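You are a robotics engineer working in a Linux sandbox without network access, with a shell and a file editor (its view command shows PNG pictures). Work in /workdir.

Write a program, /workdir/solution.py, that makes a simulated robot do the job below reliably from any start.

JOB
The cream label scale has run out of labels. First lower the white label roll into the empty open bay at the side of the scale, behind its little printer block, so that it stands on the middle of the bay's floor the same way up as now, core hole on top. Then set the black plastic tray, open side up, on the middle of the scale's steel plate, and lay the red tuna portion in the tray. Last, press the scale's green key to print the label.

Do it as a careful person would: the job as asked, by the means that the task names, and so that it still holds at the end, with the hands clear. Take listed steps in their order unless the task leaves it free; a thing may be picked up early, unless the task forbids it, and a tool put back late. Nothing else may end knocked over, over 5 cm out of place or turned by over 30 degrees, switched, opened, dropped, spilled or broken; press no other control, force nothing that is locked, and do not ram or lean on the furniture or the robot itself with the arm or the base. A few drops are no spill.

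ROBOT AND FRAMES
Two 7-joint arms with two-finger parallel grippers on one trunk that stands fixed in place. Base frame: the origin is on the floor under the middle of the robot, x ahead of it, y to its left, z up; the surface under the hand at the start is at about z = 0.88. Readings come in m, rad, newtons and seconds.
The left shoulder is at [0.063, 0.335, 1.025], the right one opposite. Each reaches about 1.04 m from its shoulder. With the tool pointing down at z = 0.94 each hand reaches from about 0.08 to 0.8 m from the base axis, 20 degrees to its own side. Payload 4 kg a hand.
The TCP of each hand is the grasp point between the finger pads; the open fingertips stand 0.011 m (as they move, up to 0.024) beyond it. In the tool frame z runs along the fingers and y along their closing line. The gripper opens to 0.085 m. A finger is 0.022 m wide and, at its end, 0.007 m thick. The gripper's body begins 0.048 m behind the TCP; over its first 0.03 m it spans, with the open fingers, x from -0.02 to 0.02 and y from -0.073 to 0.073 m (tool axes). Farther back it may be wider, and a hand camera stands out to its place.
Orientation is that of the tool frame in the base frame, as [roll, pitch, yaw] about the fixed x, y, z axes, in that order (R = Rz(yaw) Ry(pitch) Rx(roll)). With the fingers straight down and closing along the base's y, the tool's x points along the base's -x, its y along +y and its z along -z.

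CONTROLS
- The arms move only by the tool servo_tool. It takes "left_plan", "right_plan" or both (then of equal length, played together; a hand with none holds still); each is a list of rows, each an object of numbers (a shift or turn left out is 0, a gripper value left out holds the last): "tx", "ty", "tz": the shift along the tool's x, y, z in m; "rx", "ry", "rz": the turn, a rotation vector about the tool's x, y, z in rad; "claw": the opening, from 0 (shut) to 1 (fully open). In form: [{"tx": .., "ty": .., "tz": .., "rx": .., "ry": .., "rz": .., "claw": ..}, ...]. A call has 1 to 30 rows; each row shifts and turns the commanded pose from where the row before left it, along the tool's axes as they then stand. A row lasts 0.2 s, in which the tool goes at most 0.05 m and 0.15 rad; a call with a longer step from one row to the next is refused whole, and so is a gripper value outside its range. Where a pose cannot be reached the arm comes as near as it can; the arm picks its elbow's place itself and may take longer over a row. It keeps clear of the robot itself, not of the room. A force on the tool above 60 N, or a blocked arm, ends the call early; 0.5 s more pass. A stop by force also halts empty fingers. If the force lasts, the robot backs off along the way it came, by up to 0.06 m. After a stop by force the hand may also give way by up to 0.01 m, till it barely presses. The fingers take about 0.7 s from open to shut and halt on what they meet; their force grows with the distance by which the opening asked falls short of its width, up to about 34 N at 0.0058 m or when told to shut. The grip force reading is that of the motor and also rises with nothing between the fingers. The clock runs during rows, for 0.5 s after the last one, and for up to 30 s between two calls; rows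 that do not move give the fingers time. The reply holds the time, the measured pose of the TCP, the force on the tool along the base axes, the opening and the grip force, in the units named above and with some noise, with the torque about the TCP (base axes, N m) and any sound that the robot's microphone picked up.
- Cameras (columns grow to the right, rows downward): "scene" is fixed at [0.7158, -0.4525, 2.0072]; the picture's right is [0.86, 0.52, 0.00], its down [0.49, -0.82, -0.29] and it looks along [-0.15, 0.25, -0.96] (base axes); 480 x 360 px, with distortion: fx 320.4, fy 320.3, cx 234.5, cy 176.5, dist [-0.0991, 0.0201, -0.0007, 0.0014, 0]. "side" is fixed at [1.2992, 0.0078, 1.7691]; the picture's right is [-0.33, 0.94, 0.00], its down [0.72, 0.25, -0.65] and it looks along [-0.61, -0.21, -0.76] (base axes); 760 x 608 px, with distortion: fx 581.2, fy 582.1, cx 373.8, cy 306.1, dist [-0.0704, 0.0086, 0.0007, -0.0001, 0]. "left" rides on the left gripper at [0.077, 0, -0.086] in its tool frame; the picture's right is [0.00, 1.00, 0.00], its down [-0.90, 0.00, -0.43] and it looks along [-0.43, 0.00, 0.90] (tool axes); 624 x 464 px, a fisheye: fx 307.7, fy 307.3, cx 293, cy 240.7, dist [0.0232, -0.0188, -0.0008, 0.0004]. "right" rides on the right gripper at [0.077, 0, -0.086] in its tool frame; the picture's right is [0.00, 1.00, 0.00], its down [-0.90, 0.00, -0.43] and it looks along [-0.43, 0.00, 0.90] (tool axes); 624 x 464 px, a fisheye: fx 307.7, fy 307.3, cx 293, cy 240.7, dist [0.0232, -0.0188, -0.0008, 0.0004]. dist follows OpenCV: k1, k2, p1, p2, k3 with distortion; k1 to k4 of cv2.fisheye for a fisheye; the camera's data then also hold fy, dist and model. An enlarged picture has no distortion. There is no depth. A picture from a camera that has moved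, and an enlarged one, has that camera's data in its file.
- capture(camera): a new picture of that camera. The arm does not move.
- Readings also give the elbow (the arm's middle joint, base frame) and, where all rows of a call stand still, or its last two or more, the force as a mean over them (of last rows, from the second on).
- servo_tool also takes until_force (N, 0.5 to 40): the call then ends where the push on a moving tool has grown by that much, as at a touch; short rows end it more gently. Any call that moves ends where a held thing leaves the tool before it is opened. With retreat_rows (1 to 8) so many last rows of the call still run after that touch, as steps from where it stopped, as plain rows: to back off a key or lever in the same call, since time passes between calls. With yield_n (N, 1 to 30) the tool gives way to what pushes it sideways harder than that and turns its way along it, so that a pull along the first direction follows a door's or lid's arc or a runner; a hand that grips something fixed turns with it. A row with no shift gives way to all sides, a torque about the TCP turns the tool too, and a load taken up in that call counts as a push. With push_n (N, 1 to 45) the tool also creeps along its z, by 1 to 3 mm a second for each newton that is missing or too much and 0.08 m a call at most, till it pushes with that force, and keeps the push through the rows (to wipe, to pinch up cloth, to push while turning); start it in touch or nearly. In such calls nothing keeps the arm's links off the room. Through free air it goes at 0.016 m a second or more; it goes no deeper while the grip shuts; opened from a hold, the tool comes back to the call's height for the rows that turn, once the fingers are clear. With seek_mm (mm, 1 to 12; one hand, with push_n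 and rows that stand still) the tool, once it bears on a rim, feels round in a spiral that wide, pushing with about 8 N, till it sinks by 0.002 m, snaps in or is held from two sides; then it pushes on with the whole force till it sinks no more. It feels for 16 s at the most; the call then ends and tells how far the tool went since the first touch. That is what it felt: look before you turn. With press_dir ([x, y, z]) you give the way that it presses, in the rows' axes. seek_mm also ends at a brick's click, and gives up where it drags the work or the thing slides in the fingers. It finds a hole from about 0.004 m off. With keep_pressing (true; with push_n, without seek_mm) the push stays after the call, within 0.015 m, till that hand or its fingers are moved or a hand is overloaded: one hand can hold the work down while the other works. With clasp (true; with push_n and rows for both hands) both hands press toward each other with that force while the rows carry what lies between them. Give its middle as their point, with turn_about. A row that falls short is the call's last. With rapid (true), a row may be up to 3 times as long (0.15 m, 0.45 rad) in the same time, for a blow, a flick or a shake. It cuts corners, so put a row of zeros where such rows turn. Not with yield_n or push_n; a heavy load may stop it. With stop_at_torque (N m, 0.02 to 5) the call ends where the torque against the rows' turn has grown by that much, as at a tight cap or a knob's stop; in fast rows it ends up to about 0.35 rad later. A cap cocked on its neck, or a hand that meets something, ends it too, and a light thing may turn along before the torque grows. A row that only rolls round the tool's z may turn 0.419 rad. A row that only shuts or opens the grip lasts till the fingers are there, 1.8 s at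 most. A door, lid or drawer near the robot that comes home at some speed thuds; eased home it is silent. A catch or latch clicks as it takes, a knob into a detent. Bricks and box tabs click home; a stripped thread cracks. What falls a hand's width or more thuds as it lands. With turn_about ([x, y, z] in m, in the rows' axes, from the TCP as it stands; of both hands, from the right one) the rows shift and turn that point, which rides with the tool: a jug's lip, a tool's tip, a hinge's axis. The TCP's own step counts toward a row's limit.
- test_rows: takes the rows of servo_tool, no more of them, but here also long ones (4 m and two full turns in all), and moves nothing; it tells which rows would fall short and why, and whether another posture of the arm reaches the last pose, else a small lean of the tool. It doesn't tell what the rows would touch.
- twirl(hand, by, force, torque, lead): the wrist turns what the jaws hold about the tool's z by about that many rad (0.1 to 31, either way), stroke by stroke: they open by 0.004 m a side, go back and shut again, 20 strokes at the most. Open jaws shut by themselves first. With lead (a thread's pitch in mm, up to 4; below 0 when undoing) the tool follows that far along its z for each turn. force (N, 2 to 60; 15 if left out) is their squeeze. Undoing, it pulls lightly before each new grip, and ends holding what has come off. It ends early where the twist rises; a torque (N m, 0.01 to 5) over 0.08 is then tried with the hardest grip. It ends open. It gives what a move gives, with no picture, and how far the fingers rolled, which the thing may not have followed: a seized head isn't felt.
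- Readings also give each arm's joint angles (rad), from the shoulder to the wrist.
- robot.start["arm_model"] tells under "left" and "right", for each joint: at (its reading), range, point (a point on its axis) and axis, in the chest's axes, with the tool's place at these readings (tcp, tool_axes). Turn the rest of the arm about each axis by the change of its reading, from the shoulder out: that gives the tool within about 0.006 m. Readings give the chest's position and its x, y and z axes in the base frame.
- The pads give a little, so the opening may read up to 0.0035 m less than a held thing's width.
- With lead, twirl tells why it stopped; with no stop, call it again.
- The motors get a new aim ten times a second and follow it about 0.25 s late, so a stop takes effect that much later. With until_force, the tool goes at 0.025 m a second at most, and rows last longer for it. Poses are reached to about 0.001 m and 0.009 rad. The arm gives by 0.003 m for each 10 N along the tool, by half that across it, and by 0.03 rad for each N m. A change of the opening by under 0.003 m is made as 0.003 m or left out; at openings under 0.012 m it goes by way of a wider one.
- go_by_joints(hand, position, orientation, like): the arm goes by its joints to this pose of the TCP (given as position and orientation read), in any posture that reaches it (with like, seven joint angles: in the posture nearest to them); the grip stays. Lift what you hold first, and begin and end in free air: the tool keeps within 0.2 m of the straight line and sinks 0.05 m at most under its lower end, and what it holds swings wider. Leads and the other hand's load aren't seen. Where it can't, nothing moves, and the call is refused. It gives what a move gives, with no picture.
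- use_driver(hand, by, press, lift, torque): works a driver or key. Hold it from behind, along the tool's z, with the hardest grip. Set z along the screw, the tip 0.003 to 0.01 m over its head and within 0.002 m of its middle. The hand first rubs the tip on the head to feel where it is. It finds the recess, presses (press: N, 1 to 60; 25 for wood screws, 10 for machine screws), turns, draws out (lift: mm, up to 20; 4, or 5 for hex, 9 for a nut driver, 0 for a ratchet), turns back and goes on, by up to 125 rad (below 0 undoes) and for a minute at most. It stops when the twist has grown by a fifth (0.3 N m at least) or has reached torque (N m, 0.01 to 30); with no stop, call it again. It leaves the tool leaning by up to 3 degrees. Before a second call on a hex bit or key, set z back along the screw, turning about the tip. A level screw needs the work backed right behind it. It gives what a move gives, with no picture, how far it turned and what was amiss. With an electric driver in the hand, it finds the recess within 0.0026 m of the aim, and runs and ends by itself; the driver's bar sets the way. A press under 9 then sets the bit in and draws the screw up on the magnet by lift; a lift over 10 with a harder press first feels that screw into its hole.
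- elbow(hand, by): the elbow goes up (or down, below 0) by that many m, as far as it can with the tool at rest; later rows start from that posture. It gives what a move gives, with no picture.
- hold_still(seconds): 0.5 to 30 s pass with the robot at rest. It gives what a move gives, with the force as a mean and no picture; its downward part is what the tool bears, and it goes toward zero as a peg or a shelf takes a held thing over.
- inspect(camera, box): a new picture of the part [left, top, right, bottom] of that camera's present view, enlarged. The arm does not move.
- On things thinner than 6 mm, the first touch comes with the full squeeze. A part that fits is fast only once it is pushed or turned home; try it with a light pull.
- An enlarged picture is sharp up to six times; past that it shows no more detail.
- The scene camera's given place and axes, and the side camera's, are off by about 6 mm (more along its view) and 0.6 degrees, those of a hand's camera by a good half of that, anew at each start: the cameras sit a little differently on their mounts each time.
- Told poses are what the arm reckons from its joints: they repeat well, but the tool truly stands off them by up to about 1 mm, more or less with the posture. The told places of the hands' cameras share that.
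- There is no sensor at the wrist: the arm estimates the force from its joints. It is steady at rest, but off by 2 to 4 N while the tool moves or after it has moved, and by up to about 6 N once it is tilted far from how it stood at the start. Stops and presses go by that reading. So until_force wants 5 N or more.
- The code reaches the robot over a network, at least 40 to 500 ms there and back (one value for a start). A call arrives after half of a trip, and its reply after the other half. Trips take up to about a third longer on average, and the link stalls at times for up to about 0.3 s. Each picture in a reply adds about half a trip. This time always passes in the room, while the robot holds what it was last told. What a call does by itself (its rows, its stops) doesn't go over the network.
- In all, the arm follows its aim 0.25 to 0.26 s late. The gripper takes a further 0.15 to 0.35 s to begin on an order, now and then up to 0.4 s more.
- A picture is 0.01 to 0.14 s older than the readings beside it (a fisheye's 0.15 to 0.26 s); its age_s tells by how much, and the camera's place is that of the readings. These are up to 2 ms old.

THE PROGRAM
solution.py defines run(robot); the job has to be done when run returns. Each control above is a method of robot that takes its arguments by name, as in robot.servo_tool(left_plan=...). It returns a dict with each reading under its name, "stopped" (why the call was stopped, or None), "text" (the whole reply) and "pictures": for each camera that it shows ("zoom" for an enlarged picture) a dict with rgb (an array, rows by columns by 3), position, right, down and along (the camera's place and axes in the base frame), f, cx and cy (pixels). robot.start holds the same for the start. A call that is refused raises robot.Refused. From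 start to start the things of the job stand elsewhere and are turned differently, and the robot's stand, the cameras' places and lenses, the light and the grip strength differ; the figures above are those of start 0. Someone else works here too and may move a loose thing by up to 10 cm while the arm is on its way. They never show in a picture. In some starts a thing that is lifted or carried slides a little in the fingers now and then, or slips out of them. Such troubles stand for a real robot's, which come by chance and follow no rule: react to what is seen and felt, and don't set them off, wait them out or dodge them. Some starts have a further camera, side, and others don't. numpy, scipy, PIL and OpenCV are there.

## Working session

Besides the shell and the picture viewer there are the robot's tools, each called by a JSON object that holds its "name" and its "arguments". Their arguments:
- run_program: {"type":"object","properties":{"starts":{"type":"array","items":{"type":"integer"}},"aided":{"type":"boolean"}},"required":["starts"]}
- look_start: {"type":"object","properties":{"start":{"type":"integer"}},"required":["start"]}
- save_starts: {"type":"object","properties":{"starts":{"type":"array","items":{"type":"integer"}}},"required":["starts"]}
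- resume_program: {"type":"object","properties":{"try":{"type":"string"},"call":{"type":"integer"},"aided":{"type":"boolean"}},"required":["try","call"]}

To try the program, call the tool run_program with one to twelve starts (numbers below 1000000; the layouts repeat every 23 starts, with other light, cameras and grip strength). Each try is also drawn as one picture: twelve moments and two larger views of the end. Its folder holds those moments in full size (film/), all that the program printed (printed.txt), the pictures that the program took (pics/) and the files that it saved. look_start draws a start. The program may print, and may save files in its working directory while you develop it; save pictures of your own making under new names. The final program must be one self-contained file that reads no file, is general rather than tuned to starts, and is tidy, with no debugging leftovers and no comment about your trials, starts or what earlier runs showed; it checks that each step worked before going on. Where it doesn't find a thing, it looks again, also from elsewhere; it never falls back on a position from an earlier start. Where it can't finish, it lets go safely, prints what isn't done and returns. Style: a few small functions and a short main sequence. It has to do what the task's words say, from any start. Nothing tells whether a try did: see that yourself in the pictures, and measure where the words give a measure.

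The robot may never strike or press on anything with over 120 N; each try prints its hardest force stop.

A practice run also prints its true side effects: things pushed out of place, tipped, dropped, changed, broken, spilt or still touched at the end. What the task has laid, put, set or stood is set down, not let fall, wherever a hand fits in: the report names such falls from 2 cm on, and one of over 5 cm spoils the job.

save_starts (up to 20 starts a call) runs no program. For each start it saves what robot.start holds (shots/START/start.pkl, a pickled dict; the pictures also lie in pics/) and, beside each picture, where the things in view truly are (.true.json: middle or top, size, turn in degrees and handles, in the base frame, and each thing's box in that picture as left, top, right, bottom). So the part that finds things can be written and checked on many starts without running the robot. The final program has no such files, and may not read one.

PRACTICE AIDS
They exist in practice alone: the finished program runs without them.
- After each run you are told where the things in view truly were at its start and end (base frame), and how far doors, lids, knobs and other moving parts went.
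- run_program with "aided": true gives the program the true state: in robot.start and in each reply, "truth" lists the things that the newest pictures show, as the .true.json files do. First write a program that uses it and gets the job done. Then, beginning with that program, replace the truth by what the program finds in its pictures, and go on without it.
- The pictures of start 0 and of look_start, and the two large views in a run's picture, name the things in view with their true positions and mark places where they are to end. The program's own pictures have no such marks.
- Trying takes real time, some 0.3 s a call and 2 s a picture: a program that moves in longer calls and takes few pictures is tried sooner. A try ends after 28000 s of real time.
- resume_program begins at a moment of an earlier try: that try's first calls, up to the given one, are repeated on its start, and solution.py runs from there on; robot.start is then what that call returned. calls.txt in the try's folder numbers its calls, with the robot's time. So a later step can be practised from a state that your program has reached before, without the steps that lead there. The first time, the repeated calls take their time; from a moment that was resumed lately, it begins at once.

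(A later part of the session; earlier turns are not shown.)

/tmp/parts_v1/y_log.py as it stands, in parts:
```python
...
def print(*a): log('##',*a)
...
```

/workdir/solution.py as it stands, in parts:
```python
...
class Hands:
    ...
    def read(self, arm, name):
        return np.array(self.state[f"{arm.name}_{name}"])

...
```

View /workdir/runs/026_start1002/film.png

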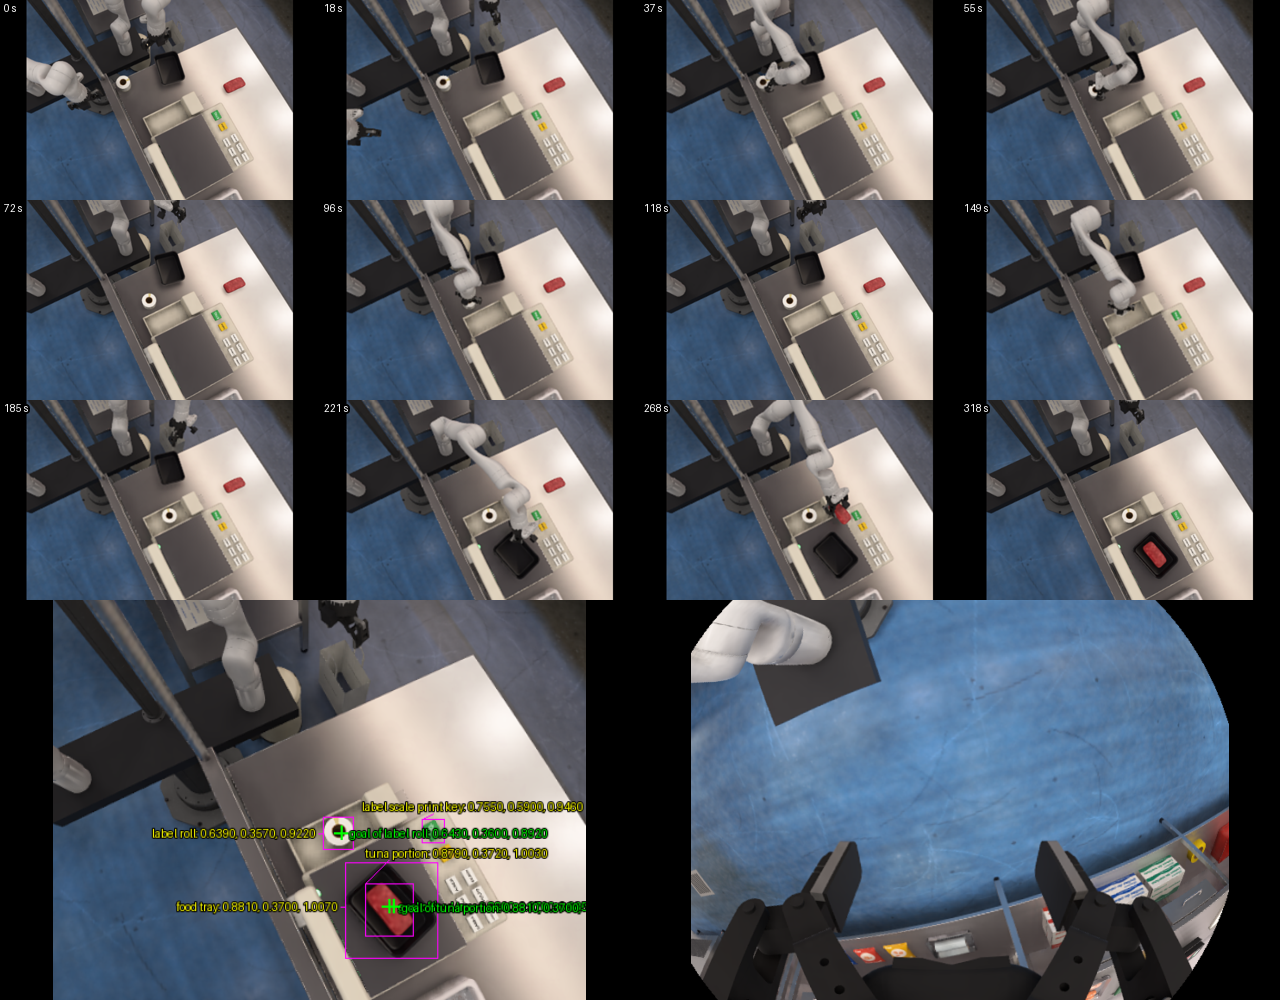

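{"name": "run_program", "arguments": {"starts": [1013,1014,1015,1016,1017,1018,1019,1020,1021,1022,1023]}}

```text
start 1013: the program ran to its end; ended at 312 s after 166 calls; force stops 0; side effects: none; picture: runs/027_start1013/film.png
truly, at the start (base frame, m): label roll middle [0.329, -0.107, 0.91], turned -61.0 degrees; label roll bay top [0.603, -0.165, 0.892], turned 135.0 degrees; food tray middle [0.655, 0.137, 0.902], turned 161.0 degrees; label scale plate top [0.778, -0.325, 0.985], turned 135.0 degrees; tuna portion middle [0.814, 0.322, 0.894], turned -144.0 degrees; label scale print key middle [0.845, -0.081, 0.946], slid to -0.0 (shut 0.0, open 0.005); label scale pan middle [0.778, -0.325, 0.981], slid to -0.0 (shut -0.003, open 0.009)
truly, at the end (base frame, m): label roll middle [0.599, -0.165, 0.922], turned -65.0 degrees; label roll bay top [0.603, -0.165, 0.892], turned 135.0 degrees; food tray middle [0.778, -0.324, 1.007], turned 120.0 degrees; label scale plate top [0.778, -0.325, 0.985], turned 135.0 degrees; tuna portion middle [0.776, -0.326, 1.003], turned -42.0 degrees; label scale print key middle [0.845, -0.081, 0.946], slid to -0.0 (shut 0.0, open 0.005)
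truly, parts that move: label scale print key slides from 0 (shut) to 5 (open) mm: -0 at the start, -0 to 5 on the way, -0 at the end; label scale pan slides from -3 (shut) to 9 (open) mm: -0 at the start, -0 to 0.3 on the way, 0.1 at the end; label scale tare key slides from 0 (shut) to 5 (open) mm: -0 at the start, -0 to -0 on the way, -0 at the end; label scale clam key slides from 0 (shut) to 5 (open) mm: -0 at the start, -0 to -0 on the way, -0 at the end; label scale salmon key slides from 0 (shut) to 5 (open) mm: -0 at the start, -0 to -0 on the way, -0 at the end; label scale bass key slides from 0 (shut) to 5 (open) mm: -0 at the start, -0 to -0 on the way, -0 at the end; label scale octopus key slides from 0 (shut) to 5 (open) mm: -0 at the start, -0 to -0 on the way, -0 at the end; label scale prawn key slides from 0 (shut) to 5 (open) mm: -0 at the start, -0 to -0 on the way, -0 at the end
Done: the roll, the tray and the tuna are in place and the green key has clicked.

start 1014: the program ran to its end; ended at 607 s after 279 calls; force stops 0; side effects: none; picture: runs/027_start1014/film.png
truly, at the start (base frame, m): label roll middle [0.528, -0.129, 0.91], turned -66.0 degrees; label roll bay top [0.639, -0.2, 0.892], turned 135.0 degrees; food tray middle [0.576, 0.086, 0.902], turned 34.0 degrees; label scale plate top [0.813, -0.36, 0.985], turned 135.0 degrees; tuna portion middle [0.702, 0.305, 0.894], turned -132.0 degrees; label scale print key middle [0.88, -0.116, 0.946], slid to -0.0 (shut 0.0, open 0.005)
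truly, at the end (base frame, m): label roll middle [0.633, -0.201, 0.922], turned -68.0 degrees; label roll bay top [0.639, -0.2, 0.892], turned 135.0 degrees; food tray middle [0.81, -0.357, 1.007], turned -60.0 degrees; label scale plate top [0.813, -0.36, 0.985], turned 135.0 degrees; tuna portion middle [0.81, -0.358, 1.003], turned 136.0 degrees; label scale print key middle [0.88, -0.116, 0.946], slid to -0.0 (shut 0.0, open 0.005)
truly, parts that move: label scale print key slides from 0 (shut) to 5 (open) mm: -0 at the start, -0 to 5 on the way, -0 at the end; label scale tare key slides from 0 (shut) to 5 (open) mm: -0 at the start, -0 to -0 on the way, -0 at the end; label scale pan slides from -3 (shut) to 9 (open) mm: -0 at the start, -0 to 0.3 on the way, 0.1 at the end; label scale clam key slides from 0 (shut) to 5 (open) mm: -0 at the start, -0 to -0 on the way, -0 at the end; label scale salmon key slides from 0 (shut) to 5 (open) mm: -0 at the start, -0 to -0 on the way, -0 at the end; label scale bass key slides from 0 (shut) to 5 (open) mm: -0 at the start, -0 to -0 on the way, -0 at the end; label scale octopus key slides from 0 (shut) to 5 (open) mm: -0 at the start, -0 to -0 on the way, -0 at the end; label scale prawn key slides from 0 (shut) to 5 (open) mm: -0 at the start, -0 to -0 on the way, -0 at the end
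Looking again: the label roll is not before the hand.
Looking again: stopped in row 4 (left hand): the held thing left the tool; the commanded pose is now the measured one.
Looking again: the tuna has slid in the fingers.
Looking again: the tuna has slipped out.
Looking again: the tuna has slid in the fingers.
Looking again: the tuna has slid in the fingers.
Done: the roll, the tray and the tuna are in place and the green key has clicked.

start 1015: the program ran to its end; ended at 256 s after 135 calls; force stops 0; side effects: none; picture: runs/027_start1015/film.png
truly, at the start (base frame, m): label roll middle [0.431, 0.42, 0.91], turned -161.0 degrees; label roll bay top [0.593, 0.26, 0.892], turned 180.0 degrees; food tray middle [0.544, 0.738, 0.902], turned -49.0 degrees; label scale plate top [0.83, 0.27, 0.985], turned 180.0 degrees; tuna portion middle [0.288, 0.838, 0.894], turned -100.0 degrees; label scale print key middle [0.705, 0.49, 0.946], slid to -0.0 (shut 0.0, open 0.005)
truly, at the end (base frame, m): label roll middle [0.595, 0.255, 0.922], turned 172.0 degrees; label roll bay top [0.593, 0.26, 0.892], turned 180.0 degrees; food tray middle [0.832, 0.269, 1.007], turned -180.0 degrees; label scale plate top [0.83, 0.27, 0.985], turned 180.0 degrees; tuna portion middle [0.832, 0.268, 1.003], turned 179.0 degrees; label scale print key middle [0.705, 0.49, 0.946], slid to -0.0 (shut 0.0, open 0.005)
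truly, parts that move: label scale print key slides from 0 (shut) to 5 (open) mm: -0 at the start, -0 to 5 on the way, -0 at the end; label scale tare key slides from 0 (shut) to 5 (open) mm: -0 at the start, -0 to -0 on the way, -0 at the end; label scale pan slides from -3 (shut) to 9 (open) mm: -0 at the start, -0 to 0.1 on the way, 0.1 at the end; label scale clam key slides from 0 (shut) to 5 (open) mm: -0 at the start, -0 to -0 on the way, -0 at the end; label scale salmon key slides from 0 (shut) to 5 (open) mm: -0 at the start, -0 to -0 on the way, -0 at the end; label scale bass key slides from 0 (shut) to 5 (open) mm: -0 at the start, -0 to -0 on the way, -0 at the end; label scale octopus key slides from 0 (shut) to 5 (open) mm: -0 at the start, -0 to -0 on the way, -0 at the end; label scale prawn key slides from 0 (shut) to 5 (open) mm: -0 at the start, -0 to -0 on the way, -0 at the end
Done: the roll, the tray and the tuna are in place and the green key has clicked.

start 1016: the program ran to its end; ended at 223 s after 131 calls; force stops 0; side effects: none; picture: runs/027_start1016/film.png
truly, at the start (base frame, m): label roll middle [0.361, 0.343, 0.91], turned 146.0 degrees; label roll bay top [0.593, 0.26, 0.892], turned 180.0 degrees; food tray middle [0.538, 0.54, 0.902], turned 103.0 degrees; label scale plate top [0.83, 0.27, 0.985], turned 180.0 degrees; tuna portion middle [0.612, 0.881, 0.894], turned 84.0 degrees; label scale print key middle [0.705, 0.49, 0.946], slid to -0.0 (shut 0.0, open 0.005)
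truly, at the end (base frame, m): label roll middle [0.592, 0.257, 0.922], turned 138.0 degrees; label roll bay top [0.593, 0.26, 0.892], turned 180.0 degrees; food tray middle [0.831, 0.269, 1.007], turned 0.0 degrees; label scale plate top [0.83, 0.27, 0.985], turned 180.0 degrees; tuna portion middle [0.833, 0.272, 1.003], turned -3.0 degrees; label scale print key middle [0.705, 0.49, 0.946], slid to -0.0 (shut 0.0, open 0.005)
truly, parts that move: label scale print key slides from 0 (shut) to 5 (open) mm: -0 at the start, -0 to 5 on the way, -0 at the end; label scale tare key slides from 0 (shut) to 5 (open) mm: -0 at the start, -0 to -0 on the way, -0 at the end; label scale clam key slides from 0 (shut) to 5 (open) mm: -0 at the start, -0 to -0 on the way, -0 at the end; label scale salmon key slides from 0 (shut) to 5 (open) mm: -0 at the start, -0 to -0 on the way, -0 at the end; label scale pan slides from -3 (shut) to 9 (open) mm: -0 at the start, -0 to 0.3 on the way, 0.1 at the end; label scale bass key slides from 0 (shut) to 5 (open) mm: -0 at the start, -0 to -0 on the way, -0 at the end; label scale octopus key slides from 0 (shut) to 5 (open) mm: -0 at the start, -0 to -0 on the way, -0 at the end; label scale prawn key slides from 0 (shut) to 5 (open) mm: -0 at the start, -0 to -0 on the way, -0 at the end
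Done: the roll, the tray and the tuna are in place and the green key has clicked.

start 1017: the program ran to its end; ended at 365 s after 171 calls; force stops 0; side effects: none; picture: runs/027_start1017/film.png
truly, at the start (base frame, m): label roll middle [0.332, 0.285, 0.91], turned -88.0 degrees; label roll bay top [0.643, 0.31, 0.892], turned 180.0 degrees; food tray middle [0.401, 0.603, 0.902], turned 78.0 degrees; label scale plate top [0.88, 0.32, 0.985], turned 180.0 degrees; tuna portion middle [0.568, 0.802, 0.894], turned -7.0 degrees; label scale print key middle [0.755, 0.54, 0.946], slid to -0.0 (shut 0.0, open 0.005)
truly, at the end (base frame, m): label roll middle [0.645, 0.305, 0.922], turned -139.0 degrees; label roll bay top [0.643, 0.31, 0.892], turned 180.0 degrees; food tray middle [0.88, 0.32, 1.007], turned -180.0 degrees; label scale plate top [0.88, 0.32, 0.985], turned 180.0 degrees; tuna portion middle [0.884, 0.32, 1.003], turned -2.0 degrees; label scale print key middle [0.755, 0.54, 0.946], slid to -0.0 (shut 0.0, open 0.005)
truly, parts that move: label scale print key slides from 0 (shut) to 5 (open) mm: -0 at the start, -0 to 5 on the way, -0 at the end; label scale tare key slides from 0 (shut) to 5 (open) mm: -0 at the start, -0 to -0 on the way, -0 at the end; label scale pan slides from -3 (shut) to 9 (open) mm: -0 at the start, -0 to 0.3 on the way, 0.1 at the end; label scale clam key slides from 0 (shut) to 5 (open) mm: -0 at the start, -0 to -0 on the way, -0 at the end; label scale salmon key slides from 0 (shut) to 5 (open) mm: -0 at the start, -0 to -0 on the way, -0 at the end; label scale bass key slides from 0 (shut) to 5 (open) mm: -0 at the start, -0 to -0 on the way, -0 at the end; label scale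 octopus key slides from 0 (shut) to 5 (open) mm: -0 at the start, -0 to -0 on the way, -0 at the end; label scale prawn key slides from 0 (shut) to 5 (open) mm: -0 at the start, -0 to -0 on the way, -0 at the end
Done: the roll, the tray and the tuna are in place and the green key has clicked.

start 1018: the program ran to its end; ended at 375 s after 202 calls; force stops 0; side effects: none; picture: runs/027_start1018/film.png
truly, at the start (base frame, m): label roll middle [0.438, -0.159, 0.91], turned -70.0 degrees; label roll bay top [0.639, -0.2, 0.892], turned 135.0 degrees; food tray middle [0.692, 0.118, 0.902], turned -104.0 degrees; label scale plate top [0.813, -0.36, 0.985], turned 135.0 degrees; tuna portion middle [0.896, 0.431, 0.894], turned -130.0 degrees; label scale print key middle [0.88, -0.116, 0.946], slid to -0.0 (shut 0.0, open 0.005); label scale pan middle [0.813, -0.36, 0.981], slid to -0.0 (shut -0.003, open 0.009)
truly, at the end (base frame, m): label roll middle [0.637, -0.201, 0.922], turned -72.0 degrees; label roll bay top [0.639, -0.2, 0.892], turned 135.0 degrees; food tray middle [0.818, -0.362, 1.007], turned 120.0 degrees; label scale plate top [0.813, -0.36, 0.985], turned 135.0 degrees; tuna portion middle [0.817, -0.361, 1.003], turned 135.0 degrees; label scale print key middle [0.88, -0.116, 0.946], slid to -0.0 (shut 0.0, open 0.005)
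truly, parts that move: label scale print key slides from 0 (shut) to 5 (open) mm: -0 at the start, -0 to 5 on the way, -0 at the end; label scale pan slides from -3 (shut) to 9 (open) mm: -0 at the start, -0 to 0.2 on the way, 0.1 at the end; label scale tare key slides from 0 (shut) to 5 (open) mm: -0 at the start, -0 to -0 on the way, -0 at the end; label scale clam key slides from 0 (shut) to 5 (open) mm: -0 at the start, -0 to -0 on the way, -0 at the end; label scale salmon key slides from 0 (shut) to 5 (open) mm: -0 at the start, -0 to -0 on the way, -0 at the end; label scale bass key slides from 0 (shut) to 5 (open) mm: -0 at the start, -0 to -0 on the way, -0 at the end; label scale octopus key slides from 0 (shut) to 5 (open) mm: -0 at the start, -0 to -0 on the way, -0 at the end; label scale prawn key slides from 0 (shut) to 5 (open) mm: -0 at the start, -0 to -0 on the way, -0 at the end
Done: the roll, the tray and the tuna are in place and the green key has clicked.

start 1019: the program ran to its end; ended at 402 s after 208 calls; force stops 0; side effects: none; picture: runs/027_start1019/film.png
truly, at the start (base frame, m): label roll middle [0.33, -0.078, 0.91], turned 55.0 degrees; label roll bay top [0.603, -0.235, 0.892], turned 135.0 degrees; food tray middle [0.664, 0.142, 0.902], turned -134.0 degrees; label scale plate top [0.778, -0.396, 0.985], turned 135.0 degrees; tuna portion middle [0.891, 0.165, 0.894], turned 25.0 degrees; label scale print key middle [0.845, -0.152, 0.946], slid to -0.0 (shut 0.0, open 0.005)
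truly, at the end (base frame, m): label roll middle [0.599, -0.238, 0.922], turned 91.0 degrees; label roll bay top [0.603, -0.235, 0.892], turned 135.0 degrees; food tray middle [0.776, -0.396, 1.007], turned 150.0 degrees; label scale plate top [0.778, -0.396, 0.985], turned 135.0 degrees; tuna portion middle [0.776, -0.396, 1.003], turned -49.0 degrees; label scale print key middle [0.845, -0.152, 0.946], slid to -0.0 (shut 0.0, open 0.005)
truly, parts that move: label scale print key slides from 0 (shut) to 5 (open) mm: -0 at the start, -0 to 5 on the way, -0 at the end; label scale tare key slides from 0 (shut) to 5 (open) mm: -0 at the start, -0 to -0 on the way, -0 at the end; label scale pan slides from -3 (shut) to 9 (open) mm: -0 at the start, -0 to 0.4 on the way, 0.1 at the end; label scale clam key slides from 0 (shut) to 5 (open) mm: -0 at the start, -0 to -0 on the way, -0 at the end; label scale salmon key slides from 0 (shut) to 5 (open) mm: -0 at the start, -0 to -0 on the way, -0 at the end; label scale bass key slides from 0 (shut) to 5 (open) mm: -0 at the start, -0 to -0 on the way, -0 at the end; label scale octopus key slides from 0 (shut) to 5 (open) mm: -0 at the start, -0 to -0 on the way, -0 at the end; label scale prawn key slides from 0 (shut) to 5 (open) mm: -0 at the start, -0 to -0 on the way, -0 at the end
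Done: the roll, the tray and the tuna are in place and the green key has clicked.

start 1020: the program ran to its end; ended at 297 s after 166 calls; force stops 0; side effects: none; picture: runs/027_start1020/film.png
truly, at the start (base frame, m): label roll middle [0.472, -0.185, 0.91], turned -91.0 degrees; label roll bay top [0.603, -0.235, 0.892], turned 135.0 degrees; food tray middle [0.524, -0.026, 0.902], turned -38.0 degrees; label scale plate top [0.778, -0.396, 0.985], turned 135.0 degrees; tuna portion middle [0.788, 0.149, 0.894], turned 22.0 degrees; label scale print key middle [0.845, -0.152, 0.946], slid to -0.0 (shut 0.0, open 0.005)
truly, at the end (base frame, m): label roll middle [0.598, -0.236, 0.922], turned -86.0 degrees; label roll bay top [0.603, -0.235, 0.892], turned 135.0 degrees; food tray middle [0.772, -0.388, 1.007], turned -60.0 degrees; label scale plate top [0.778, -0.396, 0.985], turned 135.0 degrees; tuna portion middle [0.768, -0.389, 1.003], turned 135.0 degrees; label scale print key middle [0.845, -0.152, 0.946], slid to -0.0 (shut 0.0, open 0.005)
truly, parts that move: label scale print key slides from 0 (shut) to 5 (open) mm: -0 at the start, -0 to 5 on the way, -0 at the end; label scale tare key slides from 0 (shut) to 5 (open) mm: -0 at the start, -0 to -0 on the way, -0 at the end; label scale pan slides from -3 (shut) to 9 (open) mm: -0 at the start, -0 to 0.3 on the way, 0.1 at the end; label scale clam key slides from 0 (shut) to 5 (open) mm: -0 at the start, -0 to -0 on the way, -0 at the end; label scale salmon key slides from 0 (shut) to 5 (open) mm: -0 at the start, -0 to -0 on the way, -0 at the end; label scale bass key slides from 0 (shut) to 5 (open) mm: -0 at the start, -0 to -0 on the way,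 -0 at the end; label scale octopus key slides from 0 (shut) to 5 (open) mm: -0 at the start, -0 to -0 on the way, -0 at the end; label scale prawn key slides from 0 (shut) to 5 (open) mm: -0 at the start, -0 to -0 on the way, -0 at the end
Done: the roll, the tray and the tuna are in place and the green key has clicked.

start 1021: the program ran to its end; ended at 288 s after 178 calls; force stops 0; side effects: none; picture: runs/027_start1021/film.png
truly, at the start (base frame, m): label roll middle [0.367, 0.169, 0.91], turned -53.0 degrees; label roll bay top [0.593, 0.31, 0.892], turned 180.0 degrees; food tray middle [0.446, 0.566, 0.902], turned -25.0 degrees; label scale plate top [0.83, 0.32, 0.985], turned 180.0 degrees; tuna portion middle [0.639, 0.803, 0.894], turned 72.0 degrees; label scale print key middle [0.705, 0.54, 0.946], slid to -0.0 (shut 0.0, open 0.005)
truly, at the end (base frame, m): label roll middle [0.59, 0.308, 0.922], turned -32.0 degrees; label roll bay top [0.593, 0.31, 0.892], turned 180.0 degrees; food tray middle [0.827, 0.319, 1.007], turned 0.0 degrees; label scale plate top [0.83, 0.32, 0.985], turned 180.0 degrees; tuna portion middle [0.83, 0.321, 1.003], turned -1.0 degrees; label scale print key middle [0.705, 0.54, 0.946], slid to -0.0 (shut 0.0, open 0.005)
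truly, parts that move: label scale print key slides from 0 (shut) to 5 (open) mm: -0 at the start, -0 to 5 on the way, -0 at the end; label scale tare key slides from 0 (shut) to 5 (open) mm: -0 at the start, -0 to -0 on the way, -0 at the end; label scale salmon key slides from 0 (shut) to 5 (open) mm: -0 at the start, -0 to -0 on the way, -0 at the end; label scale clam key slides from 0 (shut) to 5 (open) mm: -0 at the start, -0 to -0 on the way, -0 at the end; label scale octopus key slides from 0 (shut) to 5 (open) mm: -0 at the start, -0 to -0 on the way, -0 at the end; label scale pan slides from -3 (shut) to 9 (open) mm: -0 at the start, -0 to 0.2 on the way, 0.1 at the end; label scale bass key slides from 0 (shut) to 5 (open) mm: -0 at the start, -0 to -0 on the way, -0 at the end; label scale prawn key slides from 0 (shut) to 5 (open) mm: -0 at the start, -0 to -0 on the way, -0 at the end
Looking again: the label roll has slid in the fingers.
Looking again: stopped in row 14 (left hand): the held thing left the tool; the commanded pose is now the measured one.
Done: the roll, the tray and the tuna are in place and the green key has clicked.

start 1022: the program ran to its end; ended at 423 s after 228 calls; force stops 0; side effects: none; picture: runs/027_start1022/film.png
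truly, at the start (base frame, m): label roll middle [0.622, 0.104, 0.91], turned 28.0 degrees; label roll bay top [0.603, -0.235, 0.892], turned 135.0 degrees; food tray middle [0.832, 0.168, 0.902], turned -156.0 degrees; label scale plate top [0.778, -0.396, 0.985], turned 135.0 degrees; tuna portion middle [0.928, 0.345, 0.894], turned 152.0 degrees; label scale print key middle [0.845, -0.152, 0.946], slid to -0.0 (shut 0.0, open 0.005)
truly, at the end (base frame, m): label roll middle [0.599, -0.237, 0.922], turned 30.0 degrees; label roll bay top [0.603, -0.235, 0.892], turned 135.0 degrees; food tray middle [0.778, -0.395, 1.007], turned 150.0 degrees; label scale plate top [0.778, -0.396, 0.985], turned 135.0 degrees; tuna portion middle [0.781, -0.397, 1.003], turned -39.0 degrees; label scale print key middle [0.845, -0.152, 0.946], slid to -0.0 (shut 0.0, open 0.005)
truly, parts that move: label scale print key slides from 0 (shut) to 5 (open) mm: -0 at the start, -0 to 5 on the way, -0 at the end; label scale tare key slides from 0 (shut) to 5 (open) mm: -0 at the start, -0 to -0 on the way, -0 at the end; label scale clam key slides from 0 (shut) to 5 (open) mm: -0 at the start, -0 to -0 on the way, -0 at the end; label scale salmon key slides from 0 (shut) to 5 (open) mm: -0 at the start, -0 to -0 on the way, -0 at the end; label scale pan slides from -3 (shut) to 9 (open) mm: -0 at the start, -0 to 0.3 on the way, 0.1 at the end; label scale bass key slides from 0 (shut) to 5 (open) mm: -0 at the start, -0 to -0 on the way, -0 at the end; label scale octopus key slides from 0 (shut) to 5 (open) mm: -0 at the start, -0 to -0 on the way, -0 at the end; label scale prawn key slides from 0 (shut) to 5 (open) mm: -0 at the start, -0 to -0 on the way, -0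 at the end
Looking again: the tray is not in the grip.
Done: the roll, the tray and the tuna are in place and the green key has clicked.

start 1023: the program ran to its end; ended at 217 s after 134 calls; force stops 0; side effects: none; picture: runs/027_start1023/film.png
truly, at the start (base frame, m): label roll middle [0.456, 0.224, 0.91], turned -38.0 degrees; label roll bay top [0.593, 0.31, 0.892], turned 180.0 degrees; food tray middle [0.418, 0.393, 0.902], turned -175.0 degrees; label scale plate top [0.83, 0.32, 0.985], turned 180.0 degrees; tuna portion middle [0.431, 0.699, 0.894], turned -121.0 degrees; label scale print key middle [0.705, 0.54, 0.946], slid to -0.0 (shut 0.0, open 0.005)
truly, at the end (base frame, m): label roll middle [0.593, 0.305, 0.922], turned -65.0 degrees; label roll bay top [0.593, 0.31, 0.892], turned 180.0 degrees; food tray middle [0.831, 0.32, 1.007], turned -165.0 degrees; label scale plate top [0.83, 0.32, 0.985], turned 180.0 degrees; tuna portion middle [0.83, 0.323, 1.003], turned -167.0 degrees; label scale print key middle [0.705, 0.54, 0.946], slid to -0.0 (shut 0.0, open 0.005)
truly, parts that move: label scale print key slides from 0 (shut) to 5 (open) mm: -0 at the start, -0 to 5 on the way, -0 at the end; label scale tare key slides from 0 (shut) to 5 (open) mm: -0 at the start, -0 to -0 on the way, -0 at the end; label scale clam key slides from 0 (shut) to 5 (open) mm: -0 at the start, -0 to -0 on the way, -0 at the end; label scale salmon key slides from 0 (shut) to 5 (open) mm: -0 at the start, -0 to -0 on the way, -0 at the end; label scale pan slides from -3 (shut) to 9 (open) mm: -0 at the start, -0 to 0.2 on the way, 0.1 at the end; label scale bass key slides from 0 (shut) to 5 (open) mm: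 -0 at the start, -0 to -0 on the way, -0 at the end; label scale octopus key slides from 0 (shut) to 5 (open) mm: -0 at the start, -0 to -0 on the way, -0 at the end; label scale prawn key slides from 0 (shut) to 5 (open) mm: -0 at the start, -0 to -0 on the way, -0 at the end
Done: the roll, the tray and the tuna are in place and the green key has clicked.
```

```bash
cd /workdir && cmp solution.py /tmp/final_v1.py && echo same && python3 -c "import ast;ast.parse(open('solution.py').read());print('parses')" && wc -l solution.py && grep -nE "truth|open\(|pickle|imwrite|\.save\(|start [0-9]|TODO|debug" solution.py; echo "--- tail"; tail -40 solution.py
```

```text
same
parses
1004 solution.py
--- tail
    """Press the green key with the tips of the shut fingers till it clicks."""
    tips = pose([0.008], 0, -fingertip(0))
    arm, above = hands.approach(hands.arms, (*GREEN_KEY, KEY_TOP + 0.008), tips, 0.0, HOVER)
    hands.grip(arm, 0.0)
    hands.feel(arm, above, 8)
    for force in (10, 16, 24):
        hands.servo(arm, [pose(z=-0.017) @ above], 0.003, until_force=force)
        clicked = "click" in hands.state["text"]
        hands.servo(arm, [above])
        if clicked:
            break
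    hands.servo(arm, [above @ pose(z=-HOVER)])
    if not clicked:
        raise Stuck("the green key did not click")


def persist(step, *arguments):
    """Do a step, and again if it does not work."""
    for _ in range(4):
        try:
            return step(*arguments)
        except Retry as reason:
            print(f"Trying again: {reason}.")
    raise Stuck("a step failed time after time")


def run(robot):
    hands = Hands(robot)
    eyes = Eyes(hands)
    try:
        persist(eyes.find_scale)
        place_things(hands, eyes)
        persist(press_key, hands)
        print("Done: the roll, the tray and the tuna are in place and the green key has clicked.")
    except Stuck as reason:
        undone = [f"placing the {thing.name}" for thing in still_to_place(hands)] + ["printing the label"]
        print(f"Stopped: {reason}. Not done: {', '.join(undone)}.")
    if hands.places:
        with suppress(Retry):
            hands.park(*hands.arms)
```

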